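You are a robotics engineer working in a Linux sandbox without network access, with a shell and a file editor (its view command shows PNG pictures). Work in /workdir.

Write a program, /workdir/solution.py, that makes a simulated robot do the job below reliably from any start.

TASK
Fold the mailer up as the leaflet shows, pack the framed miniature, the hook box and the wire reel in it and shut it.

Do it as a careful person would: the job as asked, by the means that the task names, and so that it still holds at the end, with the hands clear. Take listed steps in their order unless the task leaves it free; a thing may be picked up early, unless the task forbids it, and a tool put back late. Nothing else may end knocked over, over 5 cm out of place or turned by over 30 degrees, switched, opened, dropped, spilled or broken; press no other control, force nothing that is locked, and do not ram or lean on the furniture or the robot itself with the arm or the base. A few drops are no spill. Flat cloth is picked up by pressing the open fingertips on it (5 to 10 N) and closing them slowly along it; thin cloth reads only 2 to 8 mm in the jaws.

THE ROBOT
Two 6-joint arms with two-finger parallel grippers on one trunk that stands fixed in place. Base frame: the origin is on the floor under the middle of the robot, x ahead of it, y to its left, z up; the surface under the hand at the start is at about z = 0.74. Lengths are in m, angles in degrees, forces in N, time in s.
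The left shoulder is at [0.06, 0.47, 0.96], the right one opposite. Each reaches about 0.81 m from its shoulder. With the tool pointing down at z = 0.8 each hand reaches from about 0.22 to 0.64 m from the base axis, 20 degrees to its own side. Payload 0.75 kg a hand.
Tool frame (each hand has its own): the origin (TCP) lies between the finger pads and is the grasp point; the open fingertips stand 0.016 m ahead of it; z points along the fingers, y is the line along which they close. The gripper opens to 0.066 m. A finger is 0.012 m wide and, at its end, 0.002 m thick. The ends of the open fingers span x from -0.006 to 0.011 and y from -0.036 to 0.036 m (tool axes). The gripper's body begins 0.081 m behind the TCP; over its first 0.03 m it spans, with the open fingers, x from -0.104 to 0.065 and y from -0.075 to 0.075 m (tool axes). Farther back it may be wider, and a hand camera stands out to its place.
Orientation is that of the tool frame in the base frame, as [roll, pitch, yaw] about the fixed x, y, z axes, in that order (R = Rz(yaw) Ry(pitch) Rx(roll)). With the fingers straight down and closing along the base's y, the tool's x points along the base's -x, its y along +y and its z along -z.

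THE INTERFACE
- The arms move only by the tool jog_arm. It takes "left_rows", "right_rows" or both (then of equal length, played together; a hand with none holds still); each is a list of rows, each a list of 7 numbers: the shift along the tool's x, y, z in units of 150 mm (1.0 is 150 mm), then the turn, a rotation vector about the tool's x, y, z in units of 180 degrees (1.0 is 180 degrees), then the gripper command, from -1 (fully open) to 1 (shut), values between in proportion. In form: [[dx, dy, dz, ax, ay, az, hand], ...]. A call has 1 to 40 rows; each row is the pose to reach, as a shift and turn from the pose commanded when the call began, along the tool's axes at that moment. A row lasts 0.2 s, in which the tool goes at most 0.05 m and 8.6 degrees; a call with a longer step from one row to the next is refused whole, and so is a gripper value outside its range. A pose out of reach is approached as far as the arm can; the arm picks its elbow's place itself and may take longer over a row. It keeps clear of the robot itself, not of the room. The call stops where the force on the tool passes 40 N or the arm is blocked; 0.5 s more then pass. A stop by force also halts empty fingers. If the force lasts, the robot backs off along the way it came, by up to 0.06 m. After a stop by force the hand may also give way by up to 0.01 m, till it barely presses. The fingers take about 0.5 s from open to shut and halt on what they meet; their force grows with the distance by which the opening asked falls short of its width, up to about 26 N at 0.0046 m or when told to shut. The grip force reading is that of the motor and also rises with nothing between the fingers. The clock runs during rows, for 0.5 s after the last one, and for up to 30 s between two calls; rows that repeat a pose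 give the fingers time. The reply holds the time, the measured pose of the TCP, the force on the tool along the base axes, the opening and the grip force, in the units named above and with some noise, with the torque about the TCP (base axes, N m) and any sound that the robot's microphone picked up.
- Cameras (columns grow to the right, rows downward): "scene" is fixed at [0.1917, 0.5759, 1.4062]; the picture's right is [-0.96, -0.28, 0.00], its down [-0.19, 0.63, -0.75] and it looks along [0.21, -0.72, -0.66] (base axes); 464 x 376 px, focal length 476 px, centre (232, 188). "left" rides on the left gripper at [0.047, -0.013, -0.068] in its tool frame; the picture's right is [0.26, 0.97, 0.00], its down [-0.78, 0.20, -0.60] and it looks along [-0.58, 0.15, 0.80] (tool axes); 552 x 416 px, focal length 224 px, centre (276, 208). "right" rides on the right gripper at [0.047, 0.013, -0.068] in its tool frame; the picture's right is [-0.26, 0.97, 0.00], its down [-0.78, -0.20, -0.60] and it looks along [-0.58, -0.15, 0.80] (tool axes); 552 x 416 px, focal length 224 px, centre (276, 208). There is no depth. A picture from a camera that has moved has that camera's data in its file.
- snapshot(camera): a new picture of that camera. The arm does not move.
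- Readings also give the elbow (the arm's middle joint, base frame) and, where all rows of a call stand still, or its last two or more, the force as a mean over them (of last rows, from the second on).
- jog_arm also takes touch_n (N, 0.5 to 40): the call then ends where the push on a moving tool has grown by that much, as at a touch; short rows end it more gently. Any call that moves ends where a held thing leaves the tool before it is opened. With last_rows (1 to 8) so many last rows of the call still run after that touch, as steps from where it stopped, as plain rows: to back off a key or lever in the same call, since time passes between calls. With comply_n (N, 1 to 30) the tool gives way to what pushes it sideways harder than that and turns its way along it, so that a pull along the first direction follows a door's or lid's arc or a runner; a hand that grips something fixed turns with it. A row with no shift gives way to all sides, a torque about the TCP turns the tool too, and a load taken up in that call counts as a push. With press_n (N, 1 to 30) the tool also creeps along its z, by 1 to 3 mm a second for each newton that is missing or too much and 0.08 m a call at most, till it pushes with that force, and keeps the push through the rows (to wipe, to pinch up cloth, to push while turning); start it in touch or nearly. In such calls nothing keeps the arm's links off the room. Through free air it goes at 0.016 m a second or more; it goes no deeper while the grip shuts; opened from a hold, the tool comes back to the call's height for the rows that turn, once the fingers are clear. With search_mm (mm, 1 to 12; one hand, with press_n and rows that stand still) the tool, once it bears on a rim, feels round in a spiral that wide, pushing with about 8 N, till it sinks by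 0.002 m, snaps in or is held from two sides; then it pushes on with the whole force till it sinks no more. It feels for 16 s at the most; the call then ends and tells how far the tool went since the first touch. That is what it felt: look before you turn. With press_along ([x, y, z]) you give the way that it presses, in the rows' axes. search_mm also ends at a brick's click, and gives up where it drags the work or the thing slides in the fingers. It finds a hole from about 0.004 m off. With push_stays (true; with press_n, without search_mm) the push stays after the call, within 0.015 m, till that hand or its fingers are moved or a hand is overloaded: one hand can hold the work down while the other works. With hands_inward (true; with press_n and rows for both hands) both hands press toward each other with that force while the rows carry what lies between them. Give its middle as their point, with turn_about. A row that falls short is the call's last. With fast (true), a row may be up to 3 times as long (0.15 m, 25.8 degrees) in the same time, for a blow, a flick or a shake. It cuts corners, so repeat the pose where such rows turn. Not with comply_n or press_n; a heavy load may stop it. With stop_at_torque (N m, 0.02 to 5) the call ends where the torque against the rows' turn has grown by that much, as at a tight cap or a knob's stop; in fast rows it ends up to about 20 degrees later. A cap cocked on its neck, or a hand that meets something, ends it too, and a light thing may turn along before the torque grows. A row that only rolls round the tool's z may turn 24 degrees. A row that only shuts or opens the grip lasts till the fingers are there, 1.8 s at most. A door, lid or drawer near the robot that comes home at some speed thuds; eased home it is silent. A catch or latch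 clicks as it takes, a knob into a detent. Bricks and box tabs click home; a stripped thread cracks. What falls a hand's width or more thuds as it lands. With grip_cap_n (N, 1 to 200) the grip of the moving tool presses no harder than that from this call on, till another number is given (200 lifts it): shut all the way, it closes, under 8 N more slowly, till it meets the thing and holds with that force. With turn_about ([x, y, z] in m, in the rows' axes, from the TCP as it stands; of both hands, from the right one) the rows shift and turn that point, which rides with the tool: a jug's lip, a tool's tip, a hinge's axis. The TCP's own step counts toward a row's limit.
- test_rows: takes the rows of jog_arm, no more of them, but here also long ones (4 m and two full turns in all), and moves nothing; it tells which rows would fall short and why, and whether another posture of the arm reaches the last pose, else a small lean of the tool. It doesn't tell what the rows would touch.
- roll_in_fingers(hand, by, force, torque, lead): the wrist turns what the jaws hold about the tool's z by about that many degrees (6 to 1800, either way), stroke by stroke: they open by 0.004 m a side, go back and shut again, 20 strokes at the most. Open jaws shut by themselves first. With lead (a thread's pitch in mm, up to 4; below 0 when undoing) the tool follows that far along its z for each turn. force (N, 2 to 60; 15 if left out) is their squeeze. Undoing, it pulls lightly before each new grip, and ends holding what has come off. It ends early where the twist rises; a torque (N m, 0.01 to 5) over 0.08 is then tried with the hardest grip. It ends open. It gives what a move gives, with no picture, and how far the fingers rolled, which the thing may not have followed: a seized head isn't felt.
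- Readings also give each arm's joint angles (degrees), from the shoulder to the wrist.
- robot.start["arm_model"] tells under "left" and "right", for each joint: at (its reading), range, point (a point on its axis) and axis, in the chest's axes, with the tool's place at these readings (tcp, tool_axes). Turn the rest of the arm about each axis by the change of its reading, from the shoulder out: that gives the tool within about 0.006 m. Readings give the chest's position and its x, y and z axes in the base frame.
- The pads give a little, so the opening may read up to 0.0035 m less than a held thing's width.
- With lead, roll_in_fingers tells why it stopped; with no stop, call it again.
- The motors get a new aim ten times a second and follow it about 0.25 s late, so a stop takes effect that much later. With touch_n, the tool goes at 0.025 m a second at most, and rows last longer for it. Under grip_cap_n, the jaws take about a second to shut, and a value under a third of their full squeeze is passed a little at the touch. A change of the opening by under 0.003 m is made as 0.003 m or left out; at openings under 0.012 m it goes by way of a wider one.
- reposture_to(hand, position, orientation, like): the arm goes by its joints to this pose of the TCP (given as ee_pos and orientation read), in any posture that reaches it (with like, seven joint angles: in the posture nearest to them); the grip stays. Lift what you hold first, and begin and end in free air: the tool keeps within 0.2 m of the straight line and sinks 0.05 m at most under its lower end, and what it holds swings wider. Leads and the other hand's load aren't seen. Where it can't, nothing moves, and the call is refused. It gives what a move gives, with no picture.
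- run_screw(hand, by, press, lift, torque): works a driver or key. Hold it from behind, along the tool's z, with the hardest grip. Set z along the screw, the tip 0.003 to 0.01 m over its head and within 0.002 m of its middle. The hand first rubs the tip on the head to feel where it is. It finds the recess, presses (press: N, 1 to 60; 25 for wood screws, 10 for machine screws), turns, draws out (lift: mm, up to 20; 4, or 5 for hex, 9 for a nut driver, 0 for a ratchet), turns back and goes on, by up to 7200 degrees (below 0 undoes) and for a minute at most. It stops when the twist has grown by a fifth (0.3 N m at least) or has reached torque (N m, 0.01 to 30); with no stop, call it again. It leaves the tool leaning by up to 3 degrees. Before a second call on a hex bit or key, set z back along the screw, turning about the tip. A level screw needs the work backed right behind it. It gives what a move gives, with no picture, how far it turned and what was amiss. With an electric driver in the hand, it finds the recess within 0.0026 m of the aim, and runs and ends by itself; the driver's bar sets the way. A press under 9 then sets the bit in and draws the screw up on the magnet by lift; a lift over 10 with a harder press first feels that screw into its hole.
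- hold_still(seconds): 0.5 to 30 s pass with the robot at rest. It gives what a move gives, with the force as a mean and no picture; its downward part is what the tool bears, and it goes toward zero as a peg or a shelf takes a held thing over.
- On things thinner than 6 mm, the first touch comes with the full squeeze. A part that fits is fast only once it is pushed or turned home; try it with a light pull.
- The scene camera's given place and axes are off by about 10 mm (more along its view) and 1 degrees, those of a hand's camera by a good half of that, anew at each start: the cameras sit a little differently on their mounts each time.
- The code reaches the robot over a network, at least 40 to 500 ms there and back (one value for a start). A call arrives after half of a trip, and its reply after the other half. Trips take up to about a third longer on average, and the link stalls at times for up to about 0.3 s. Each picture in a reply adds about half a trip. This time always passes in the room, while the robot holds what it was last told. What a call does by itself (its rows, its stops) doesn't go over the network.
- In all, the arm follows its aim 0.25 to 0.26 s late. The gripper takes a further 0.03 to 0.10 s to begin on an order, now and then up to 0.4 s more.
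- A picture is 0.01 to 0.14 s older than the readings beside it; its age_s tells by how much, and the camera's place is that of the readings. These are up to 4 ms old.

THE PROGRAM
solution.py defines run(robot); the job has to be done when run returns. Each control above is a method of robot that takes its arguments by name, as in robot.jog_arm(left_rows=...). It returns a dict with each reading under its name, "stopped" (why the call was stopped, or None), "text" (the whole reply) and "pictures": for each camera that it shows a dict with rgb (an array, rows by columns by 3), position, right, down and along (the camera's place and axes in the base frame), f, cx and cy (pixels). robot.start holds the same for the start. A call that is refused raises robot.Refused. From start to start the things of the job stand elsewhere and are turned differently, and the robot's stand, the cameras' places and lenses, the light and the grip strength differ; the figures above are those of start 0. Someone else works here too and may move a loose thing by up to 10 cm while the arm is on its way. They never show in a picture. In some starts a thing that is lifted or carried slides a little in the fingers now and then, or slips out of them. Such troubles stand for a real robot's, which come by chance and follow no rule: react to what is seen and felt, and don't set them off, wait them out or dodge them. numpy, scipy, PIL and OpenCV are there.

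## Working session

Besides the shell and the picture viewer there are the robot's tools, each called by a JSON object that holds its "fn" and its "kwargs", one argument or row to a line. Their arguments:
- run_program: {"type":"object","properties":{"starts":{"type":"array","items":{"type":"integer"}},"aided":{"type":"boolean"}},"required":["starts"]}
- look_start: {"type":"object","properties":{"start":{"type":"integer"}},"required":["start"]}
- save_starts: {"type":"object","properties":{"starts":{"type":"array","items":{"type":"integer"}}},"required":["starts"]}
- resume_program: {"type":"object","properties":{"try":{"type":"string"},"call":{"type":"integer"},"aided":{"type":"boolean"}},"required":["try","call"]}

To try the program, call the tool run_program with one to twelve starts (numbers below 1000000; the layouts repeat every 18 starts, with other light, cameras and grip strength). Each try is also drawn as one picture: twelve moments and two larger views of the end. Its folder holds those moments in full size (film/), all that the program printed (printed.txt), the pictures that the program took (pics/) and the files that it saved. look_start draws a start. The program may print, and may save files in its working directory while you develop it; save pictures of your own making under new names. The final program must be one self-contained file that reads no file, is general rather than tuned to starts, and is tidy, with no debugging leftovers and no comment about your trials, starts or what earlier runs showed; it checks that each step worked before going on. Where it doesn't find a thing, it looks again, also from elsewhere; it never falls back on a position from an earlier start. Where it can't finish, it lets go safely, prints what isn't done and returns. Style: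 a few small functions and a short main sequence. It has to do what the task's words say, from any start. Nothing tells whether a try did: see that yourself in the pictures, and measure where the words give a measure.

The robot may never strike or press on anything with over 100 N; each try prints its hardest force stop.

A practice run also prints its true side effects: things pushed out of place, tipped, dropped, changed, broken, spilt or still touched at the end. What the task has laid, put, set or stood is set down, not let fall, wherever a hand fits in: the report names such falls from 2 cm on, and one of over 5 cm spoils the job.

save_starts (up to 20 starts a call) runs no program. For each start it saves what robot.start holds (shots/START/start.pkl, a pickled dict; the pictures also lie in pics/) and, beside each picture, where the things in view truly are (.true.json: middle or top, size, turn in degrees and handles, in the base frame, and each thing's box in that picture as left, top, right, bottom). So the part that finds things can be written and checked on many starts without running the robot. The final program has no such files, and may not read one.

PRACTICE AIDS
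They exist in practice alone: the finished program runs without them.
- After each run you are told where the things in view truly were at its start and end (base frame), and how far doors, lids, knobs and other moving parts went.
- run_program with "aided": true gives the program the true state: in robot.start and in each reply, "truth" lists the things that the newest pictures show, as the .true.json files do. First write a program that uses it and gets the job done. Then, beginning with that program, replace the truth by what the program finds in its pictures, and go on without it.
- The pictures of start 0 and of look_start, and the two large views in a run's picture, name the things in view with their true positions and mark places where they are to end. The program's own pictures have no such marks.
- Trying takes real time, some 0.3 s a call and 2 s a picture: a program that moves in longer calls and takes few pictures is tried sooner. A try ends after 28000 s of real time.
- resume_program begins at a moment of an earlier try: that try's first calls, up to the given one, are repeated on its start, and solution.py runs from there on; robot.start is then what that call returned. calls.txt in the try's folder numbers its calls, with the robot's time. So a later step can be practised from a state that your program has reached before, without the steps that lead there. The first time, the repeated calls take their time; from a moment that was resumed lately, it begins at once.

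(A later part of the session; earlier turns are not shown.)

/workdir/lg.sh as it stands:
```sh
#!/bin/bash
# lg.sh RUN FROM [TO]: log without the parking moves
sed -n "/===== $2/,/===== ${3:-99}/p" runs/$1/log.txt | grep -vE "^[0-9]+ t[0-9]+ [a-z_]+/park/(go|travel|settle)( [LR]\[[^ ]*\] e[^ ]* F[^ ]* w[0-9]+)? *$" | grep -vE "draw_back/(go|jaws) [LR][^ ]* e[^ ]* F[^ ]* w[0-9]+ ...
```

```bash
cd /workdir; cat src/p4.py; cat src/dev.py
```

```text
# ---------------------------------------------------------------- packing

HAND_CORNERS = np.array([[65, 0, -82], [-107, 0, -112], [0, 76, -85], [0, -76, -85]])


def carry_path(arm, name, turn):
    """Poses from the grasp on a thing, turned so from its place in the box, round the lid to the side of the box."""
    thing, start = THINGS[name], arm.in_frame(placed(arm.job.things[name])[1])[0]
    R, ahead = arm.hand(0, thing.lean, thing.spin), vec(6 * np.tan(np.radians(thing.lean)), 0, 0)
    stops = np.array([(*start[:2], 4, turn), (*start[:2], 42, turn), (start[0], arm.side * max(abs(start[1]), 255), 42, turn),
                      (-20, arm.side * 255, 42, 0), (-20, arm.side * 200, 92, 0), (*thing.place, 92, 0), (*thing.place, 30, 0),
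                      (*thing.place, CARD + 3.5, 0)])
    steps = [stops[0]] + [step for a, b in zip(stops, stops[1:])
                          for step in np.linspace(a, b, 2 + int(abs(b - a)[3] / 10))[1:]]
    return [(step[:3] + rot(Z, step[3]) @ ahead, rot(Z, step[3]) @ R) for step in steps]


def ease(arm, path, room):
    """The least margin of the joints, and of the hand from the leaflet, the mailer and the robot's stand."""
    axes, origin = placed(arm.job.spot)
    corners = np.vstack([p + HAND_CORNERS @ R.T for p, R in path[:-4]])
    in_base = corners @ axes.T + origin
    margins = [room_at(room, in_base), np.max(abs(corners) - (60, 148, 230), 1), np.max(in_base[:, ::2] - (170, 845), 1)]
    return min(np.min(margins) / 3, *(joint_room(arm.joints(p, R)) for p, R in path))


def plan_carry(arm, name):
    """The easiest path, or None where the thing lies out of reach."""
    job, round_thing = arm.job, len(THINGS[name].outline) > 4
    room = room_map(cv2.morphologyEx(job.table, cv2.MORPH_CLOSE, np.ones((25, 25))))
    turns = (job.things[name][2] - job.spot[2]) % 180 + np.arange(-360, 181, 20 if round_thing else 180)
    paths = {turn: carry_path(arm, name, turn) for turn in turns}
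    margins = {turn: ease(arm, path, room) for turn, path in paths.items()}
    turn = max(turns, key=lambda turn: min(margins[turn], 10) - abs(turn) / 100)
    return paths[turn] if margins[turn] > 2 else None


def search_thing(job, name):
    """Look over both sides of the table and into the box, beginning where the thing was last seen."""
    first = job.left if job.things.pop(name, Y)[1] > 0 else job.right
    for arm in first, job.other(first):
        arm.park()
        for view in chain([snap(arm)], overview(arm), peek_in_box(arm)):
            spot = spot_thing(view, name)
            if spot is not None:
                job.things[name] = spot
                break
        arm.park()
        if name in job.things:
            return
    raise Trouble(f'the {name} is not in sight')


def peek_in_box(arm):
    arm.park()
    for y in (60, -20):
        arm.travel(vec(-25, y * arm.side, 140), arm.hand(0, 20), OPEN)
        yield snap(arm)


def hover(arm, name, p, R):
    """Go above the thing and look at it once more; tells whether it still lies as it did."""
    job, (now, _) = arm.job, arm.pose(arm.goal)
    if np.linalg.norm(now - p) > 130:
        arm.travel(vec(p[0], arm.side * max(abs(p[1]), 255), 150), R, OPEN)
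    arm.travel(p + 75 * Z, R, OPEN)
    spot = spot_thing(snap(arm), name)
    if spot is None:
        search_thing(job, name)
        return False
    moved, job.things[name] = np.linalg.norm((spot - job.things[name])[:2]), spot
    return moved < 15


def drag_thing(arm, name):
    """Press on the thing and draw it toward the place beside the box."""
    def top():
        return arm.in_frame(placed(arm.job.things[name])[1])[0] + THINGS[name].height * Z

    p = top()
    away = p - arm.in_frame(vec(60, 470 * arm.side, 0))[0]
    turn = rot(Z, np.degrees(np.arctan2(away[1], away[0])))
    R = next((turn @ arm.hand(0, k) for k in range(10, 45, 5) if arm.joints(p, turn @ arm.hand(0, k))[1] < np.radians(60)),
             turn @ arm.hand(0, 45))
    if hover(arm, name, p, R):
        p = top()
        arm.go((p + 12 * Z, R, 16))
        arm.go((p,), (p, R, None, -5 * Z), step=5)
        to = p + 75 * unit((vec(60, 330 * arm.side, 0) - p) * (1, 1, 0))
        arm.go((to, R, None, -5 * Z), (to,), (to + 70 * Z, R, OPEN), step=10)
        arm.job.things[name][:2] += (placed(arm.job.spot)[0] @ (to - p))[:2]


def holds(arm, name):
    return abs(arm.width + 1 - THINGS[name].width) < 5


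def carry(arm, name, path):
    """Take the thing along the path into the box; if that fails with it in the hand, put it back."""
    arm.go((path[0][0] + 22 * Z, path[0][1]))
    arm.go(path[0], step=6)
    if arm.lag()[2] > 6:
        raise Trouble(f'the fingers came down on the {name}')
    arm.jaws(THINGS[name].width + 3)
    arm.jaws(0)
    done = 1
    try:
        for end, step in ((2, 10), (-4, 20), (-2, 20), (-1, 12), (len(path), 5)):
            if not holds(arm, name):
                raise Trouble(f'the {name} is not in the fingers')
            arm.go(*path[done:end], step=step)
            done = end % (len(path) + 1) - (end < 0)
        if not holds(arm, name) or arm.lag()[2] > 9:
            raise Trouble(f'the {name} did not go down into the box')
    except Trouble:
        if holds(arm, name):
            arm.go(*path[:done][::-1], step=15)
            arm.jaws(OPEN)
        raise
    arm.jaws(min(OPEN, THINGS[name].width + 7))
    arm.go((path[-1][0] + 100 * Z,), step=12)


def pack(job, name):
    for _ in range(8):
        if name not in job.things:
            search_thing(job, name)
        if in_box(job, job.things[name]):
            return
        arm = job.left if job.left.in_frame(placed(job.things[name])[1])[0][1] > 0 else job.right
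        path = plan_carry(arm, name)
        if path is None:
            drag_thing(arm, name)
        elif hover(arm, name, *path[0]):
            carry(arm, name, plan_carry(arm, name) or path)
            job.things[name] = job.spot
            return arm.park()
    raise Trouble(f'the {name} cannot be picked up')


# ---------------------------------------------------------------- the steps

def survey(job):
    """Calibrate both arms on the flat blank, and find the things and the free table."""
    start_views = [View(arm, job.robot.start['pictures'][arm.name]) for arm in job.arms]
    job.spot = max((search_mailer(view, job.spot, {}) for view in start_views), key=lambda r: r[0])[1]
    views, tips, fits = list(overview(job.right)), {}, []
    for arm in job.arms:
        own = []
        for p, R in calibration_poses(arm):
            arm.travel(p, R, OPEN)
            own.append(snap(arm))
        tips[arm] = find_fingertips(own)
        spot = search_mailer(own[len(own) // 3], job.spot, {})[1]
        values, support = calibrate(own, {arm: tips[arm]}, np.r_[spot, 0 * ARM_SPREAD], (30, 30, 20, 12, 8, 5, 3))
        if support < 90 * len(own):
            raise Trouble('the flat blank is not seen well enough')
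        job.spot = values[:3]
        fits.append(values)
        views += own + (list(overview(arm)) if arm is job.left else [])
    job.spot = calibrate(views, tips, np.r_[(fits[0][:3] + fits[1][:3]) / 2, fits[0][3:], fits[1][3:]], (8, 5, 3, 3))[0][:3]
    job.table = map_table(views, job.spot)
    for name in THINGS:
        spots = [spot for spot in (spot_thing(view, name) for view in views) if spot is not None]
        if spots:
            job.things[name] = min(spots, key=lambda spot: np.linalg.norm((spots - spot)[:, :2], axis=1).sum())
    for arm in job.arms[::-1]:
        arm.park()


def bend(arm, action, least, expected):
    """Do the action, and again if need be, till the first of the expected panels is seen bent by at least that angle."""
    job = arm.job
    expected = {name if name in PANELS else f'{arm.name} {name}': angle for name, angle in expected.items()}
    name = next(iter(expected))
    for tries in range(4):
        if tries or job.angles[name] < least:
            look(arm)
        if job.angles[name] >= least:
            return
        if tries < 3:
            job.expected = expected
            try:
                action(arm)
            except Trouble as trouble:
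                print(trouble)
                let_go(arm)
    raise Trouble(f'the {name} panel is not bent far enough')


@contextmanager
def held(arm, hold, *where):
    """This hand holds the mailer while the other one works."""
    look(arm)
    hold(arm, *where)
    yield arm.job.other(arm)
    let_go(arm)


def bring_within_reach(job):
    if any(arm.lean_to_reach(vec(80, 105 * arm.side, 0), 15) > 22 for arm in job.arms):
        arm = min(job.arms, key=lambda arm: arm.joints(CARD * Z, arm.hand())[1])
        look(arm)
        drag_blank(arm)
        job.other(arm).park()


def fold_back_ears(job):
    for holder in job.right, job.left:
        with held(holder, hold_base) as arm:
            bend(arm, fold_back_ear, 75, {'back ear': 92})


def start_walls(job):
    """With the lid off the table, there is room to slide the mailer to where both arms reach all of it."""
    left, right = job.arms
    if job.angles['back'] < 20:
        with held(left, hold_base, 0, 45):
            bend(right, lambda arm: bend_back_wall(arm, 62), 20, {'back': 30})
    if job.angles['front'] < 16:
        take_back_ear(right)
        slide_to(right, better_spot(job, job.angles))
        let_go(right)
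        look(left)
        bend(right, start_front_wall, 16, {'front': 30})
    with held(left, hold_base, -22, 45, 22):
        bend(right, lambda arm: bend_back_wall(arm, 93), 42, {'back': 50})


def raise_front_wall(job):
    with held(job.left, hold_base, 28, 28, 8, 18) as arm:
        bend(arm, fold_front_wall, 76, {'front': 86, 'left front ear': -3, 'right front ear': -3})
        bend(arm, start_side_flap, 11, {'inner wall': 22, 'wall top': 3})
    with held(job.right, hold_base, 0, 25) as arm:
        bend(arm, start_side_flap, 11, {'inner wall': 22, 'wall top': 3})


def fold_front_ears(job):
    for holder in job.arms:
        with held(holder, hold_front_wall) as arm:
            bend(arm, fold_front_ear, 75, {'front ear': 92})
            if arm is job.left:
                steer_front_wall(holder, 94)
                job.expected = {'front': 89}


def roll_side_wall(arm):
    """The hand ends pinching the double wall; tells whether the tabs clicked."""
    bend(arm, raise_side_wall, 30, {'outer wall': 44, 'wall top': 6, 'inner wall': 38})
    bend(arm, crease_wall_top, 32, {'wall top': 48, 'outer wall': 50, 'inner wall': 38})
    arm.job.expected = {f'{arm.name} {name}': angle for name, angle in ROLLED.items()}
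    return roll_wall(arm)


ROLLED = {'outer wall': 90, 'wall top': 80, 'inner wall': 99}


def is_rolled(arm):
    return arm.job.angles[arm.name + ' outer wall'] > 78


def roll_side_walls(job):
    left, right = job.arms
    clicked = dict.fromkeys(job.arms, False)
    if is_rolled(left):
        look(left)
        hold_side_wall(left)
    else:
        with held(right, raise_back_wall):
            clicked[left] = roll_side_wall(left)
    if not is_rolled(right):
        job.angles |= job.expected
        clicked[right] = roll_side_wall(right)
    for arm in job.arms:
        let_go(arm)
    for arm in job.arms[::-1]:
        job.expected |= {f'{arm.name} {name}': angle for name, angle in ROLLED.items()}
        look(arm)
        if not is_rolled(arm):
            raise Trouble(f'the {arm.name} side wall did not lock')
        if not clicked[arm]:
            press_wall_top(arm)
            let_go(arm)


def pack_things(job):
    for name in THINGS:
        pack(job, name)


def fold_lid_flaps(job):
    with held(job.left, hold_side_wall) as arm:
        bend(arm, crease_tuck, 40, {'tuck': 58, 'lid': 2})
        bend(arm, fold_wing, 84, {'wing': 94, 'lid': 5})
    with held(job.right, hold_side_wall) as arm:
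        bend(arm, fold_wing, 84, {'wing': 94, 'lid': 5})


def close_lid(job):
    with held(job.left, press_wall_top) as arm:
        bend(arm, shut_lid, 82, {'lid': 90, 'tuck': 90})


STEPS = {'look the table over': survey,
         'bring the blank within reach': bring_within_reach,
         'fold the back ears': fold_back_ears,
         'start the front and back walls': start_walls,
         'raise the front wall': raise_front_wall,
         'fold the front ears': fold_front_ears,
         'roll the side walls over': roll_side_walls,
         'pack the things': pack_things,
         'fold the lid wings and the tuck flap': fold_lid_flaps,
         'shut the lid': close_lid}


def hands_off(job):
    for arm in job.arms:
        for move in let_go, Arm.park:
            try:
                move(arm)
                break
            except Trouble as trouble:
                print(trouble)


def attempt(job, step):
    """Try a step up to three times; tells whether it worked."""
    for _ in range(3):
        try:
            step(job)
            return True
        except Trouble as trouble:
            print(trouble)
            hands_off(job)
    return False


def run(robot):
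    job, to_do = Job(robot), list(STEPS)
    while to_do and attempt(job, STEPS[to_do[0]]):
        to_do.pop(0)
    print('Not done: ' + ', '.join(to_do) if to_do else 'The mailer is folded, packed and shut.')


# ================================================================ development harness
import pickle, sys, time, traceback, base64
np.set_printoptions(precision=1, suppress=True, linewidth=200)
def short(n):
    if not n.startswith('mailer '): return None
    n = n[7:].replace('lid wing', 'wing')
    return {'front wall': 'front', 'back wall': 'back', 'tuck flap': 'tuck'}.get(n, n)
def tiny(n): return n if ' ' not in n else n[0].upper() + {'outer wall': 'o', 'wall top': 't', 'inner wall': 'i', 'front ear': 'fe', 'back ear': 'be', 'wing': 'w'}[n.split(' ', 1)[1]]
def ints(v): return ','.join(str(int(round(x))) for x in v)
class Spy:
    def __init__(s, robot):
        s.r, s.start, s.Refused = robot, robot.start, robot.Refused
        s.n, s.job, s.angles, s.told, s.spots, s.toldspots, s.shots, s.clock = 0, None, {}, {}, {}, {}, [], robot.start['clock']
        open('log.txt', 'w'); s.log = open('log.txt', 'a', buffering=1); s.note(robot.start)
    def note(s, r):
        s.clock = r.get('clock', s.clock)
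        for t in r.get('truth', []):
            if 'now' in t: s.angles[short(t['name'])] = t['now']
            elif not short(t['name']): s.spots[t['name']] = vec(t['centre'][0] * 1000, t['centre'][1] * 1000, t['yaw'] + 90 * (t['name'] == 'mailer'), t['centre'][2] * 1000 - TABLE, t.get('tilt', 0))
    def changes(s):
        o = []
        for n, a in s.angles.items():
            if abs(a - s.told.get(n, 0)) > 1.5: o.append(f'{tiny(n)}={a:.0f}'); s.told[n] = a
        for n, p in s.spots.items():
            if abs(p - s.toldspots.get(n, 0 * p)).max() > 1.5:
                s.toldspots[n] = p
                if s.job: axes, origin = placed(s.job.spot); p = np.r_[(axes.T @ (vec(p[0], p[1], 0) - origin))[:2], p[2] - s.job.spot[2], p[3:]]
                o.append(f'{n[0].upper()}[{ints(p)}]')
        return ' '.join(o)
    def __getattr__(s, name):
        def call(**kw):
            f, who = sys._getframe(1), []
            while f:
                if f.f_code.co_name not in ('call', 'play', 'run', '<genexpr>', '<listcomp>', '<lambda>', 'stage') and f.f_globals is globals(): who.append(f.f_code.co_name)
                f = f.f_back
            who = '/'.join(who[:3][::-1])
            try: r = getattr(s.r, name)(**kw)
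            except s.Refused as e:
                s.n += 1; s.log.write(f'{s.n} {who} REFUSED {e}\n'); raise
            s.n += 1; s.note(r); o = ''
            if name == 'snapshot':
                c = kw['camera']
                s.shots.append(dict(n=s.n, cam=c, who=who, pic={k: v for k, v in r['pictures'][c].items() if k != 'rgb'}, angles=dict(s.angles), spots=dict(s.spots), seen=[t['name'] for t in r.get('truth', [])],
                                    belief=(s.job.spot.copy(), dict(s.job.angles), dict(s.job.things)), expected=dict(s.job.expected)))
                pickle.dump(s.shots, open('shots.pkl', 'wb'))
            elif s.job:
                for a in s.job.arms:
                    if a.name + '_rows' in kw or (name == 'hold_still' and kw['seconds'] > 0.6 and a.gap < 60):
                        a.read(r); o += f' {a.name[0].upper()}[{ints(a.pose()[0])}] e[{ints(a.lag())}] F[{ints(placed(s.job.spot)[0].T @ a.force)}] w{a.width:.0f}'
                        if joint_room(a.q) < 2: o += f' Q[{ints(np.degrees(a.q))}]'
                o += ''.join(' !' + l[:150] for l in r['text'].split('\n') if l.strip() and not l.startswith(('stops so far', 'clock', 'left_', 'right_', 'chest', 'left joints', 'right joints')))
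            c = s.changes()
            if not (name == 'hold_still' and not o and not c): s.log.write(f'{s.n} t{s.clock:.0f} {who}{o} {c}\n')
            return r
        return call
def say(job, *a):
    t = ' '.join(map(str, a)); job.robot.log.write('# ' + t + '\n')


# ---- truth-checked looks, stage saves
USE_TRUTH, RESUME, LAST = True, None, 99
def believed(job, spot):
    """a true spot in the frame that the calibration settled on"""
    (A, a), (B, b) = placed(job.frames[0]), placed(job.frames[1])
    return vec(*(B @ A.T @ (placed(spot)[1] - a) + b)[:2], spot[2] + job.frames[1][2] - job.frames[0][2])
real_look = look
def look(arm):
    job, spy = arm.job, arm.job.robot
    expected, before = dict(job.expected), dict(job.angles)
    spy.context = dict(expected=expected)
    if type(spy.r).__name__ == 'Fake':
        job.angles |= job.expected; job.expected = {}; return
    try: real_look(arm)
    except Trouble:
        if not USE_TRUTH: raise
        say(job, 'LOOK FAILED'); job.expected = {}
    if 'mailer' not in spy.spots: return
    true, seen = believed(job, spy.spots['mailer']), [short(n) for n in spy.shots[-1]['seen']]
    e = job.spot - true; bad = {n: (job.angles[n], spy.angles[n]) for n in seen if n in spy.angles and abs(job.angles[n] - spy.angles[n]) > 5}
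    wrong = np.linalg.norm(e[:2]) > 3 or abs(e[2]) > 1.5
    say(job, 'look err', e, *[f'{tiny(n)} {a:.0f}/{b:.0f}' for n, (a, b) in bad.items()], 'WRONG' * int(wrong))
    if USE_TRUTH:
        if wrong: job.spot = true
        for n in seen:
            if n in spy.angles and (n in expected or job.angles[n] or abs(spy.angles[n]) > 3): job.angles[n] = spy.angles[n]
        for n in expected:
            if n not in seen: job.angles[n] = expected[n]
def save(job, k):
    spy = job.robot; job.robot = None
    pickle.dump((spy.n, k, pickle.dumps(job.__dict__ | dict(arms=None, left=job.left.__dict__ | dict(job=None), right=job.right.__dict__ | dict(job=None))), spy.angles, spy.spots), open(f'stage{k}.pkl', 'wb')); job.robot = spy
def run(robot):
    spy = Spy(robot); first = 0
    pickle.dump(robot.start, open('start.pkl', 'wb'))
    if RESUME:
        n, first, state, spy.angles, spy.spots = pickle.loads(RESUME); state = pickle.loads(state); spy.n = n; spy.note(robot.start)
        job = Job.__new__(Job); job.__dict__.update(state); job.robot = spy
        for h in 'left', 'right':
            arm = Arm.__new__(Arm); arm.__dict__.update(state[h]); arm.job = job; setattr(job, h, arm)
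        job.arms = job.left, job.right
    else: job = Job(spy)
    spy.job = job
    for k, (name, step) in list(enumerate(STEPS.items()))[first:LAST + 1]:
        if k: save(job, k)
        say(job, '=====', k, name); t = time.process_time()
        for i in range(TRIES):
            try: step(job); break
            except Trouble as e:
                print(k, 'TROUBLE', e); hands_off(job)
        else: break
        if k == 0 and 'mailer' in spy.spots: job.frames = spy.spots['mailer'].copy(), job.spot.copy()
        say(job, 'state', *[f'{tiny(n)}={a:.0f}' for n, a in spy.angles.items() if abs(a) > 1], 'spot', job.spot, f'cpu {time.process_time() - t:.0f}')
    save(job, 99)
TRIES = 2
_print = print
def print(*a):
    _print(*a); open('log.txt', 'a').write('# PRINT ' + ' '.join(map(str, a)) + '\n')
```

```bash
cd /workdir; cat src/p2.py; cat ed.py; cat lk.py
```

```text
# ---------------------------------------------------------------- seeing

def rim(outline):
    """Points about 5 mm apart on an anticlockwise outline, and the outward normal at each."""
    points, normals = [], []
    for a, b in zip(outline, np.roll(outline, -1, 0)):
        n = max(1, round(np.linalg.norm(b - a) / 5))
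        points += [a + (b - a) * (i + 0.5) / n for i in range(n)]
        normals += [np.cross(unit(b - a), Z)] * n
    return np.array(points), np.array(normals)


RIMS = {name: rim(panel.outline) for name, panel in PANELS.items()}


def slab(spot, points, normals, thickness, R, t):
    """A flat piece in the base frame: its rim points, their normals, and the way from them to one face."""
    axes, origin = placed(spot)
    R = axes @ R
    return np.array([points @ R.T + axes @ t + origin, normals @ R.T, 0 * points + thickness / 2 * R[:, 2]])


def mailer_slabs(spot, angles):
    return [slab(spot, *RIMS[name], CARD, *frame) for name, frame in panel_frames(angles).items()]


class View:
    """A picture from a hand camera."""

    def __init__(self, arm, picture):
        self.arm, self.f, self.middle = arm, picture['f'], vec(picture['cx'], picture['cy']) - 0.5
        eye, axes = camera_pose(picture)
        R = axes @ arm.mount[1].T
        self.q = inverse(arm.side, eye - R @ arm.mount[0], R)
        self.loads, self.rgb = loads(self.q), picture['rgb'].astype('f4')
        self.place()

    def place(self):
        """Work out where the camera was, by the arm's present calibration."""
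        arm = self.arm
        p, R = forward(arm.side, self.q + arm.offset + arm.bend * self.loads)
        self.eye, self.axes = p - arm.shift + R @ arm.lens[0], R @ arm.lens[1]

    def depth(self, points):
        return (points - self.eye) @ self.axes[:, 2]

    def project(self, points):
        local = (points - self.eye) @ self.axes
        return local[:, :2] / np.maximum(local[:, 2:], 1) * self.f + self.middle

    def on_plane(self, pixels, height):
        rays = np.c_[(pixels - self.middle) / self.f, np.ones(len(pixels))] @ self.axes.T
        return self.eye + rays * (TABLE + height - self.eye[2]) / np.minimum(rays[:, 2:], -0.05)

    def silhouette(self, slabs, shrink=1):
        mask = np.zeros(np.array(self.rgb.shape[:2]) // shrink, 'u1')
        for points, _, half in slabs:
            corners = np.vstack([points + half, points - half])
            pixels = self.project(corners[self.depth(corners) > 15])
            if len(pixels) > 2:
                cv2.fillConvexPoly(mask, cv2.convexHull(np.int32(((pixels + 0.5) / shrink - 0.5) * 16)), 1, shift=4)
        return mask

    def tints(self):
        """Each colour's share in each pixel, and where the picture is too dark to tell."""
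        soft = cv2.GaussianBlur(self.rgb, (0, 0), 1)
        total = soft.sum(2) + 10
        return *np.moveaxis(soft, 2, 0) / total, total < 0.36 * np.percentile(total, 70)

    def card_votes(self):
        """At half size: above zero where card is seen, below where something lies behind it, zero on the robot."""
        red, green, blue, dark = self.tints()
        warmth = 2 * red - green - blue
        limit = 0.55 * np.median(np.r_[warmth[(warmth > 0.08) & ~dark], 0.2])
        votes = np.select([dark, warmth > limit, green - red > 0.015], [0, 1, -1], -0.5).astype('f4')
        return cv2.resize(votes, None, fx=0.5, fy=0.5, interpolation=cv2.INTER_AREA)

    def find_edges(self, slabs, reach, step_test):
        """Pair the slabs' visible outline with edges in the picture: rim index, face, pixel and normal of each pair."""
        points, normals, half = np.concatenate(slabs, 1)
        pixels = self.project(points)
        along = self.project(points + np.cross(normals, half) / np.linalg.norm(half, axis=1)[:, None]) - pixels
        across = along[:, ::-1] * [1, -1] / (np.linalg.norm(along, axis=1)[:, None] + 1e-9)
        out, face = (np.sign(np.sum((self.project(points + d) - pixels) * across, 1))[:, None] for d in (normals, half))
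        across, face = across * out, face * out
        pixels, mask = self.project(points + face * half), self.silhouette(slabs)
        inside = (self.depth(points) > 30) & np.all((pixels > 6) & (pixels < np.array(mask.shape[::-1]) - 7), 1)
        index = np.flatnonzero(inside)
        for offset in (2, 5):
            index = index[mask[tuple(np.int32(pixels[index] + offset * across[index] + 0.5).T[::-1])] == 0]
        if not len(index):
            return index, face[index], pixels[index], across[index]
        pixels, across, steps = pixels[index], across[index], np.arange(-reach - 3, reach + 3.1, 0.5)
        lines = [(pixels + k * across[:, ::-1] * [1, -1])[:, None] + steps[:, None] * across[:, None] for k in (-1, 0, 1)]
        profile = sum(cv2.remap(self.rgb, line.astype('f4'), None, cv2.INTER_LINEAR, borderMode=cv2.BORDER_REPLICATE)
                      for line in lines) / 3
        signal, fits = step_test(profile)
        drop = sum(signal[:, 6 - k:-6 - k] - signal[:, 6 + k:k - 6] for k in (1, 2, 3)) / 3
        before, at, after = drop[:, :-2], drop[:, 1:-1], drop[:, 2:]
        merit = np.where(fits[:, 1:-1] & (at >= before) & (at > after) & (at > 5), at / (1 + (steps[7:-7] / reach) ** 2), 0)
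        best = np.arange(len(index)), merit.argmax(1)
        shift = steps[7:-7][best[1]] + (before - after)[best] / 4 / np.minimum((before + after - 2 * at)[best], -1e-6)
        good = merit[best] > 0
        return index[good], face[index[good]], (pixels + shift[:, None] * across)[good], across[good]


def card_step(profile):
    """Card is warmer in colour than the table and the leaflet, and these are not as dark as the fingers."""
    signal, total = profile @ vec(1, -0.6, -0.4), profile.sum(2) + 10
    warmth = signal / total
    inner, outer = np.s_[:, :-12], np.s_[:, 12:]
    return signal, (warmth[inner] - warmth[outer] > 0.045) & (warmth[inner] > 0.03) & (total[outer] > 0.3 * total[inner])


def fit(views, shape, start, spread, reaches, step_test=card_step, extra=lambda: []):
    """Adjust the values that shape() turns into slabs till their outline lies on the pictures' edges.

    Gives the values and the number of rim points that then lie on an edge.
    """
    def misfit(values):
        points, _, half = np.concatenate(shape(values), 1)
        return np.concatenate([np.sum((view.project(points[i] + face * half[i]) - pixels) * across, 1) + view.arm.blur
                               for view, (i, face, pixels, across) in zip(views, pairs)] + [extra()])

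    values = start
    for reach in reaches:
        slabs = shape(values)
        pairs = [view.find_edges(slabs, reach, step_test) for view in views]
        miss = left = misfit(values)
        slope = np.array([(misfit(values + nudge / 100) - miss) * 100 for nudge in np.diag(spread)])
        for scale in reach * vec(1, 0.5, 0.3, 0.2, 0.2, 0.2):
            weighed = slope / (1 + (left / scale) ** 2)
            change = -np.linalg.solve(weighed @ slope.T + np.eye(len(start)), weighed @ miss + (values - start) / spread)
            left = miss + change @ slope
        values = values + change * spread
    return values, np.sum(abs(misfit(values)) < 1)


def climb(score, values, steps, scales):
    """Pattern search for the highest score; gives the score and the values."""
    best = score(values)
    for scale in scales:
        moved = True
        while moved:
            moved = False
            for move in scale * np.vstack([np.diag(steps), -np.diag(steps)]):
                trial = score(values + move)
                if trial > best:
                    best, values, moved = trial, values + move, True
    return best, values


def snap(arm):
    arm.job.wait(0.5)
    return View(arm, arm.job.robot.snapshot(camera=arm.name)['pictures'][arm.name])


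def search_mailer(view, spot, angles):
    """Roughly where the mailer is, even if far from that spot."""
    votes = view.card_votes()

    def score(spot):
        return np.sum(votes * view.silhouette(mailer_slabs(spot, angles), 2))

    return max((climb(score, spot + turn * Z, vec(4, 4, 1.5), (8, 4, 2, 1)) for turn in (0, -30, 30)), key=lambda r: r[0])


def fit_mailer(view, spot, angles, expected):
    """The spot, the bends and the support that a picture gives, if the expected bends may or may not have come about."""
    votes, changed = view.card_votes(), list(expected)

    def search(start):
        def score(values):
            slabs = mailer_slabs(values[:3], angles | dict(zip(changed, values[3:])))
            return np.sum(votes * view.silhouette(slabs, 2)) - np.sum(abs(values - start) / steps) * 4

        steps = np.r_[1, 1, 0.5, [4] * len(changed)]
        return climb(score, start, steps, (8, 4, 2, 1))

    starts = [np.r_[spot, [guess[name] for name in changed]] for guess in (expected, angles)[:1 + bool(expected)]]
    values = max(map(search, starts), key=lambda r: r[0])[1]
    bent = changed + [name for name in PANELS if angles[name] and name not in changed]
    start = np.r_[values, [angles[name] for name in bent[len(changed):]]]
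    spread = np.r_[2, 2, 1, [3] * len(changed), [1] * (len(bent) - len(changed))]
    values, support = fit([view], lambda values: mailer_slabs(values[:3], angles | dict(zip(bent, values[3:]))), start, spread,
                          (8, 5, 3, 3))
    return values[:3], angles | dict(zip(bent, values[3:])), support


def look(arm):
    """Bring the mailer's spot and bends up to date, from this hand's parking place or from higher up."""
    job = arm.job
    for raised in (0, 1, 2):
        if raised:
            arm.travel(vec(-40, 150 * arm.side, 160 + 40 * raised), arm.hand(20, 10, 35 * raised * arm.side), OPEN)
        view = snap(arm)
        spot = search_mailer(view, job.spot, job.angles | job.expected)[1] if raised else job.spot
        spot, angles, support = fit_mailer(view, spot, job.angles, job.expected)
        if support >= 40:
            job.spot, job.angles, job.expected = spot, angles, {}
            return
    raise Trouble('the mailer is not in sight')


# ---------------------------------------------------------------- calibration

FINGERTIP_CORNERS = np.array([[8, -33, 16], [-2.2, -33, 16], [8, 33, 16], [-2.2, 33, 16]])


def fingertip_pixels(arm, view):
    local = (FINGERTIP_CORNERS - arm.lens[0]) @ arm.lens[1]
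    return local[:, :2] / local[:, 2:] * view.f + view.middle


def calibration_poses(arm, count=14):
    """Varied poses, like those of the work, from which the camera sees the flat blank."""
    random, poses, (axes, origin) = np.random.default_rng(1), [], placed(arm.job.spot)
    for _ in range(4000):
        spin = np.linspace(-50, 130, count)[len(poses)] + random.uniform(-25, 25)
        R = arm.hand(random.uniform(0, 50), random.uniform(-15, 35), spin * arm.side)
        sight = R @ vec(-0.3, 0.05 * arm.side, 0.95)
        target = vec(30, 30 * arm.side, 0) + random.normal(0, 25, 3) * [1, 1, 0]
        p = target - sight * random.uniform(160, 300) + R @ (TIP - arm.lens[0])
        q, forwards = arm.joints(p, R), [(axes @ (p - d * R[:, 2]) + origin)[0] for d in (0, 135)]
        if sight[2] < -0.55 and p[2] > 60 and p[0] < 130 and min(forwards) > 260 and joint_room(q) > 8 and abs(q[3]) < 2.1:
            poses.append((p, R))
            if len(poses) == count:
                break
    return poses


def overview(arm):
    """Pictures of this arm's side of the table; the hand ends well clear of the mailer."""
    for x, y, lean, spin in ((500, 270, 5, 0), (480, 320, 0, -70), (330, 330, 0, 0), (400, 400, 0, 20)):
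        arm.travel(*arm.in_frame(vec(x, y * arm.side, TABLE + 210), arm.hand(10, lean, spin * arm.side)), OPEN)
        yield snap(arm)


def find_fingertips(views):
    """The pixels of FINGERTIP_CORNERS: the dark fingers are all that the pictures have in common."""
    grey = cv2.GaussianBlur(np.percentile([view.rgb.mean(2) for view in views], 60, 0).astype('f4'), (0, 0), 0.7)
    level = np.mean(np.percentile(grey[100:300], (10, 60)))
    near = np.ones((9, 9))
    level = np.where(cv2.morphologyEx(np.uint8(grey < level), cv2.MORPH_GRADIENT, near),
                     (cv2.dilate(grey, near) + cv2.erode(grey, near)) / 2, level)
    dark = np.uint8(cv2.resize(grey - level, None, fx=4, fy=4) < 0)
    labels = cv2.connectedComponents(cv2.morphologyEx(dark, cv2.MORPH_OPEN, near))[1]
    corners = []
    for side, columns in ((1, np.s_[:480]), (-1, np.s_[-480:])):
        finger_mask = np.uint8(labels == np.bincount(labels[800:1520, columns].ravel())[1:].argmax() + 1)
        contour = max(cv2.findContours(finger_mask, cv2.RETR_EXTERNAL, cv2.CHAIN_APPROX_NONE)[0], key=len)
        contour = (contour[::4 * side, 0] + 0.5) / 4 - 0.5
        contour = np.roll(contour, 90 - np.argmax(contour @ [0.6 * side, -0.8]), 0)
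        knee = 40 + np.argmax(abs((contour[40:90] - contour[90]) @ ((contour[40] - contour[90])[::-1] * [1, -1])))
        lines = []
        for stretch in contour[95:135], contour[knee + 3:87], contour[knee - 40:knee - 3]:
            du, dv, u, v = cv2.fitLine(stretch.astype('f4'), cv2.DIST_HUBER, 0, 0.01, 0.01).ravel()
            lines.append(np.cross([u, v, 1], [u + du, v + dv, 1]))
        corners += [np.cross(line, lines[1]) for line in lines[::2]]
    return np.array([corner[:2] / corner[2] for corner in corners])


def calibrate(views, tips, start, reaches):
    """Fit the blank's spot and the errors of the arms in tips, which gives each one's fingertip pixels."""
    def shape(values):
        for arm, own in zip(tips, values[3:].reshape(len(tips), -1)):
            arm.calibrate(own)
        for view in views:
            view.place()
        return [slab(values[:3], *RIMS[name], CARD, np.eye(3), Z * CARD / 2) for name in PANELS]

    def extra():
        return np.repeat([fingertip_pixels(arm, views[0]) - pixels for arm, pixels in tips.items()], 20)

    return fit(views, shape, start, np.r_[50, 50, 10, np.tile(ARM_SPREAD, len(tips))], reaches, extra=extra)


# ---------------------------------------------------------------- finding things

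def oblong(length, width):
    return np.array([[1, 1, 0], [-1, 1, 0], [-1, -1, 0], [1, -1, 0]]) * vec(length, width, 0) / 2


# A thing is gripped across its y; place, lean and spin are those of the hand when it sets the thing down in the box.
Thing = namedtuple('Thing', 'outline width height place lean spin')
THINGS = {'framed miniature': Thing(oblong(84, 58), 58, 16, (0, 34), 24, 0),
          'hook box': Thing(oblong(38, 55), 55, 17, (-21, -35), 3, 180),
          'wire reel': Thing(np.array([[*polar(22, a), 0] for a in range(0, 360, 10)]), 44, 17, (22, -40), 30, 0)}


def thing_slabs(name, spot):
    thing = THINGS[name]
    return [slab(spot, *rim(thing.outline), thing.height, np.eye(3), Z * thing.height / 2)]


def is_table(red, green, blue):
    return (green - red > 0.012) & (green - blue > -0.02)


def has_colour(name, red, green, blue):
    return {'framed miniature': (green - blue > 0.14) & (green - blue > 1.7 * (red - green)) & (red > green),
            'hook box': (blue - red > 0.1) & (blue - green > 0.04),
            'wire reel': (red - green > 0.15) & (green - blue < 0.4 * (red - green))}[name]


def thing_step(profile):
    """A thing differs in colour from the table round it, which shadows do not."""
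    table = unit(np.median(profile[:, -3:], (0, 1)))
    signal = np.linalg.norm(profile - (profile @ table)[..., None] * table, axis=2)
    share = signal / (profile.sum(2) + 10)
    return np.minimum(signal, 50), (share[:, :-12] > share[:, 12:] + 0.02) & (share[:, 12:] < 0.045)


def in_box(job, spot):
    return np.all(abs(job.left.in_frame(placed(spot)[1])[0]) < (BASE_X, EAR_Y, 1))


def spot_thing(view, name):
    """Where the thing lies, if this picture shows it well enough."""
    thing, (*tints, dark) = THINGS[name], view.tints()
    coloured = np.uint8(has_colour(name, *tints) & ~dark)
    votes = np.select([coloured > 0, dark, is_table(*tints)], [1, 0, -1], 0.5).astype('f4')
    patches = cv2.findContours(cv2.morphologyEx(coloured, cv2.MORPH_CLOSE, np.ones((5, 5))), cv2.RETR_EXTERNAL,
                               cv2.CHAIN_APPROX_NONE)[0]
    area, found = cv2.contourArea(thing.outline[:, :2].astype('f4')), []
    for patch in sorted(patches, key=len)[-8:]:
        points = view.on_plane(patch[:, 0], thing.height)
        middle, size, yaw = cv2.minAreaRect(points[:, :2].astype('f4'))
        if not 0.3 < size[0] * size[1] / area < 2.5 or np.linalg.norm(points[0] - view.eye) > 450:
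            continue
        if in_box(view.arm.job, (*middle, 0)):
            found += [(0.6, vec(*middle, 0))] if cv2.contourArea(patch) > 60 and name != 'framed miniature' else []
            continue
        spot = max((climb(lambda spot: np.sum(votes * view.silhouette(thing_slabs(name, spot))), vec(*middle, yaw + turn),
                          vec(1, 1, 2), (4, 2, 1)) for turn in (0, 90)), key=lambda r: r[0])[1]
        spot, support = fit([view], lambda spot: thing_slabs(name, spot), spot, vec(4, 4, 6), (4, 3, 2), thing_step)
        found.append((support / len(rim(thing.outline)[0]), spot))
    support, spot = max(found, key=lambda r: r[0], default=(0, None))
    return spot if support >= 0.55 else None


CELL, MAP_CORNER = 4, vec(100, -700)


def map_table(views, spot):
    """A grid over the base frame's x and y that marks the bare table, the air before it and the flat blank at that spot."""
    cells = np.stack(np.mgrid[:200, :350], 2) * CELL + MAP_CORNER
    points = np.c_[cells.reshape(-1, 2), np.full(200 * 350, TABLE)]
    votes = np.zeros((200, 350), 'f4')
    for view in views:
        *tints, dark = view.tints()
        near = (view.depth(points) > 30) & (np.linalg.norm(points - view.eye, axis=1) < 3 * (view.eye[2] - TABLE))
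        pixels = np.where(near[:, None], view.project(points), -9).reshape(200, 350, 2).astype('f4')
        votes += cv2.remap(np.select([dark, is_table(*tints)], [0, 1], -0.6).astype('f4'), pixels, None, cv2.INTER_NEAREST)
    free = np.uint8(votes > 0)
    for points, normals, _ in mailer_slabs(spot, {}):
        cv2.fillPoly(free, [np.int32(((points + 12 * normals)[:, :2] - MAP_CORNER) / CELL + 0.5)[:, ::-1]], 1)
    free[:34] = 1
    return cv2.medianBlur(free, 3)


def room_map(free):
    """For each cell, how far the nearest obstacle is; below zero inside one."""
    return CELL * (cv2.distanceTransform(free, cv2.DIST_L2, 5) - cv2.distanceTransform(1 - free, cv2.DIST_L2, 5))


def room_at(room, points):
    """The room round points of the base frame; there is more higher up, for the leaflet leans back."""
    cells = np.clip(np.int32((points[:, :2] - MAP_CORNER) / CELL + 0.5), 0, np.array(room.shape) - 1)
    return room[tuple(cells.T)] + 0.45 * (points[:, 2] - TABLE)
"""tiny edit helper"""
def sub(f,*pairs):
    f=f'/workdir/src/{f}.py'; s=open(f).read()
    for a,b in zip(pairs[::2],pairs[1::2]):
        assert s.count(a)==1,(s.count(a),a); s=s.replace(a,b)
    open(f,'w').write(s)
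def redef(f,name,text):
    """replace a top-level function"""
    import re
    f=f'/workdir/src/{f}.py'; s=open(f).read(); m=re.search(r'^def '+name+r'\(.*?(?=^\S|\Z)(?<=\n)',s+'\n\n',re.S|re.M)
    i=s.index(f'def {name}('); m=re.search(r'\n\n\n(?=\S)',s[i:]); j=i+m.start() if m else len(s.rstrip('\n'))
    s=s[:i]+text.strip('\n')+s[j:] if text else s[:i]+s[j+3:]
    open(f,'w').write(s)
"""lk.py RUN n1 n2 ..: redo the looks at these call numbers offline and draw them"""
exec(open('/workdir/off.py').read())
def load(run):
    job,S=loadrun(run); import os
    d=glob.glob(f'/workdir/runs/{run}')[0]; f=sorted(glob.glob(d+'/stage*.pkl'))[0]; st=pickle.loads(pickle.load(open(f,'rb'))[2])
    for h in 'left','right': getattr(job,h).__dict__.update(st[h]|dict(job=job))
    job.frames=st.get('frames'); job.table=st['table']; return job,S
def believed(job,spot):
    (A,a),(B,b)=placed(job.frames[0]),placed(job.frames[1]); return vec(*(B@A.T@(placed(spot)[1]-a)+b)[:2],spot[2]+job.frames[1][2]-job.frames[0][2])
def tiny(n): return n if ' ' not in n else n[0].upper()+{'outer wall':'o','wall top':'t','inner wall':'i','front ear':'fe','back ear':'be','wing':'w'}[n.split(' ',1)[1]]
if __name__=='__main__':
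    job,S=load(sys.argv[1]); ims=[]
    for s in S:
        if str(s['n']) in sys.argv[2:]:
            v=getview(s); spot,ang,sup=fit_mailer(v,s['belief'][0],s['belief'][1],s['expected'])
            print(s['n'],spot-believed(job,s['spots']['mailer']),sup,*[f"{tiny(n)} {ang[n]:.0f}/{s['angles'].get(n,0):.0f}" for n in PANELS if abs(ang[n]-s['angles'].get(n,0))>3 or n in s['expected']])
            sl=mailer_slabs(spot,ang); ims.append(label(overlay(v,sl,v.find_edges(sl,3,card_step),1.25),s['n']))
    sheet(ims,2)
```

```bash
cd /workdir; ./lg.sh 055_start6 9; ls runs/055_start6 runs/055_start6/film
```

```text
# ===== 9 shut the lid
599 look/snap 
# look err [-0.4 -1.2  0.2] 
601 press_wall_top/go L[0,102,73] e[0,1,-3] F[-4,2,2] w0 
602 press_wall_top/go L[0,103,65] e[0,3,-1] F[0,2,16] w0 
603 snap/wait Lo=90
604 look/snap 
# look err [0.4 1.2 0.5] 
605 shut_lid/travel R[32,-25,251] e[2,-1,-4] F[1,1,1] w66 
606 shut_lid/go R[34,-22,144] e[1,-2,-4] F[0,1,2] w66 
607 shut_lid/go R[-11,-25,141] e[17,-5,10] F[10,6,5] w66 tuck=56 lid=18 M[-8,-1,-3,1,0] F[3,33,-2,11,0] H[-31,-41,-93,11,0] W[15,-41,-103,11,0]
608 shut_lid/go R[-19,-25,103] e[12,-5,16] F[-5,-11,19] w52 tuck=97 lid=39 M[-14,-3,-4,1,0] F[-3,31,-3,11,0] H[-38,-43,-94,12,0] W[9,-43,-104,11,0]
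609 shut_lid/go R[-6,-23,129] e[51,-3,58] F[0,1,2] w66 !stopped in row 20 (right hand): the force on the tool passed its limit at 40 N (the readings are from after the st
610 recover/go L[-4,103,61] e[-3,4,-5] F[-4,3,15] w0 
# PRINT the right arm was stopped: stopped in row 20 (right hand): the force on the tool passed its limit at 40 N (the readings are from after the stop); the commanded po
613 draw_back/go R[-1,-43,193] e[-2,1,-2] F[0,0,-3] w66 tuck=48 lid=13
614 park/go R[1,-43,194] e[-1,1,-1] F[1,-1,-3] w66 lid=16
617 look/snap 
# look err [12.4  4.3  8.1] lid 28/16 WRONG
618 shut_lid/travel R[33,-20,255] e[-1,0,-4] F[-7,-8,-3] w66 
619 shut_lid/go R[29,-18,148] e[-5,2,0] F[-2,-2,4] w66 tuck=73 lid=30 M[11,3,3,1,0] F[18,38,4,11,0] H[-8,-39,-88,11,0] W[38,-34,-97,11,0]
620 shut_lid/go R[-26,-21,132] e[2,-1,1] F[6,6,2] w66 tuck=62 lid=42 M[8,2,2,1,0] F[17,38,3,11,0] H[-11,-39,-88,11,0] W[36,-35,-98,11,0]
621 shut_lid/go R[-36,-18,87] e[-5,2,0] F[-1,1,5] w36 tuck=90 lid=68 M[9,4,0,1,0] F[14,39,1,11,0] H[-16,-38,-89,11,0]
622 shut_lid/go R[-16,-14,141] e[42,6,70] F[2,2,-1] w66 !stopped in row 18 (right hand): the force on the tool passed its limit at 40 N (the readings are from after the s
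623 recover/go L[-5,113,46] e[-9,8,-20] F[-1,1,2] w0 tuck=65 lid=35 M[11,3,0,1,0] F[18,37,0,11,0] H[-14,-41,-90,11,0] W[39,-39,-98,11,0]
# PRINT the right arm was stopped: stopped in row 18 (right hand): the force on the tool passed its limit at 40 N (the readings are from after the stop); the commanded po
624 draw_back/go R[-20,-14,139] e[-3,0,-2] F[3,4,0] w66 tuck=62 lid=37
626 draw_back/go R[-17,-35,202] e[-5,0,-5] F[0,1,-3] w66 lid=35
631 look/snap 
# look err [-0.3  0.5  0.4] tuck 72/62 
633 shut_lid/go R[33,-19,148] e[-1,1,0] F[1,1,2] w66 
634 shut_lid/go R[-28,-20,131] e[0,0,0] F[5,7,0] w66 lid=40
635 shut_lid/go R[-34,-18,88] e[-3,2,1] F[0,2,3] w35 tuck=77 lid=69 M[16,2,1,1,0] F[19,37,1,11,0] H[-10,-43,-88,11,0] W[43,-41,-97,11,0]
636 shut_lid/go R[-54,-18,78] e[3,2,7] F[1,-1,16] w65 front=91 tuck=44 lid=87 M[14,1,1,1,0] F[17,37,0,11,0] H[-12,-44,-88,11,0] W[41,-42,-97,11,0]
637 shut_lid/wait L[-24,110,42] e[-13,8,-24] F[1,-1,0] w0 tuck=39
638 shut_lid/go R[-51,-20,103] e[2,0,1] F[2,1,-2] w66 tuck=48 lid=71
639 park/go R[-51,-21,130] e[1,-1,0] F[0,0,-3] w66 lid=57
640 park/travel R[-55,-200,174] e[0,0,0] F[3,3,0] w66 lid=54
642 look/snap 
# look err [-0.4  1.2  0.2] tuck 54/49 
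# PRINT 9 TROUBLE the lid panel is not bent far enough
643 park/go L[-27,100,129] e[-2,-2,-1] F[-1,0,-2] w0 M[-3,-5,2,1,0] F[1,31,1,11,0] H[-29,-52,-87,11,0] W[25,-48,-96,11,0]
651 look/snap 
# look err [-0.6 -0.5  0.1] 
653 press_wall_top/go L[1,101,74] e[1,1,-2] F[-4,2,1] w0 
654 press_wall_top/go L[1,99,67] e[1,-1,1] F[2,-1,16] w0 
656 look/snap 
# look err [-0.1  0.9  0.2] 
658 shut_lid/go R[32,-21,144] e[-2,-1,-4] F[-3,-4,1] w66 
659 shut_lid/go R[-29,-20,131] e[0,0,0] F[6,7,-2] w66 
660 shut_lid/go R[-38,-17,86] e[-7,3,0] F[-4,-1,5] w36 tuck=73 lid=82 M[1,0,2,1,0] H[-26,-46,-87,11,0] W[27,-42,-96,11,0]
661 shut_lid/go R[-55,-19,78] e[2,1,7] F[0,-1,15] w65 tuck=47 lid=86 F[4,38,1,11,0]
662 shut_lid/wait L[1,101,66] e[1,2,0] F[1,1,16] w0 tuck=40
663 shut_lid/go R[-50,-20,103] e[2,0,1] F[1,1,-3] w66 tuck=48 lid=68
664 park/go R[-51,-21,129] e[1,-1,-1] F[0,0,-2] w66 lid=54
667 look/snap 
# look err [-1.1  1.5  0.6] tuck 55/49 
669 shut_lid/go R[34,-20,146] e[0,0,-2] F[1,2,3] w66 
670 shut_lid/go R[-29,-20,130] e[0,0,-1] F[6,7,-1] w66 
671 shut_lid/go R[-38,-17,87] e[-7,3,0] F[-3,-1,5] w35 tuck=74 lid=82 M[1,0,1,1,0] H[-27,-45,-88,11,0] W[26,-43,-97,11,0]
672 shut_lid/go R[-55,-19,77] e[2,1,7] F[1,0,16] w65 tuck=46 lid=86
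673 shut_lid/wait L[1,101,65] e[1,2,-1] F[0,1,16] w0 tuck=40
674 shut_lid/go R[-51,-20,103] e[1,0,1] F[-1,1,-3] w66 tuck=48 lid=68
675 park/go R[-51,-21,130] e[1,-1,0] F[1,0,-3] w66 lid=54
678 look/snap 
# look err [-0.6  1.2  0.6] tuck 54/49 
680 shut_lid/go R[33,-21,147] e[0,-1,-1] F[2,1,3] w66 
681 shut_lid/go R[-28,-20,131] e[0,0,0] F[6,5,0] w66 
682 shut_lid/go R[-38,-17,87] e[-7,3,0] F[-4,-2,5] w36 tuck=72 lid=82 M[1,0,1,1,0] F[5,37,1,11,0] H[-26,-46,-87,11,0] W[27,-43,-97,11,0]
683 shut_lid/go R[-55,-20,77] e[3,0,7] F[1,0,17] w65 tuck=45 lid=87
684 shut_lid/wait L[1,101,64] e[1,3,-2] F[0,3,16] w0 tuck=40
685 shut_lid/go R[-51,-20,102] e[2,0,1] F[0,0,-2] w66 tuck=48 lid=68
686 park/go R[-51,-21,130] e[1,-1,0] F[1,1,-3] w66 lid=54
689 look/snap 
# look err [-0.8  1.   0.9] tuck 54/49 
# PRINT 9 TROUBLE the lid panel is not bent far enough
runs/055_start6:
calls.txt
film
film.png
log.txt
pics
printed.txt
shots.pkl
solution.py
stage1.pkl
stage2.pkl
stage3.pkl
stage4.pkl
stage5.pkl
stage6.pkl
stage7.pkl
stage8.pkl
stage9.pkl
stage99.pkl
start.pkl

runs/055_start6/film:
00_0s.png
01_48s.png
02_90s.png
03_151s.png
04_242s.png
05_342s.png
06_533s.png
07_694s.png
08_858s.png
09_1063s.png
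10_1241s.png
11_1531s.png
```

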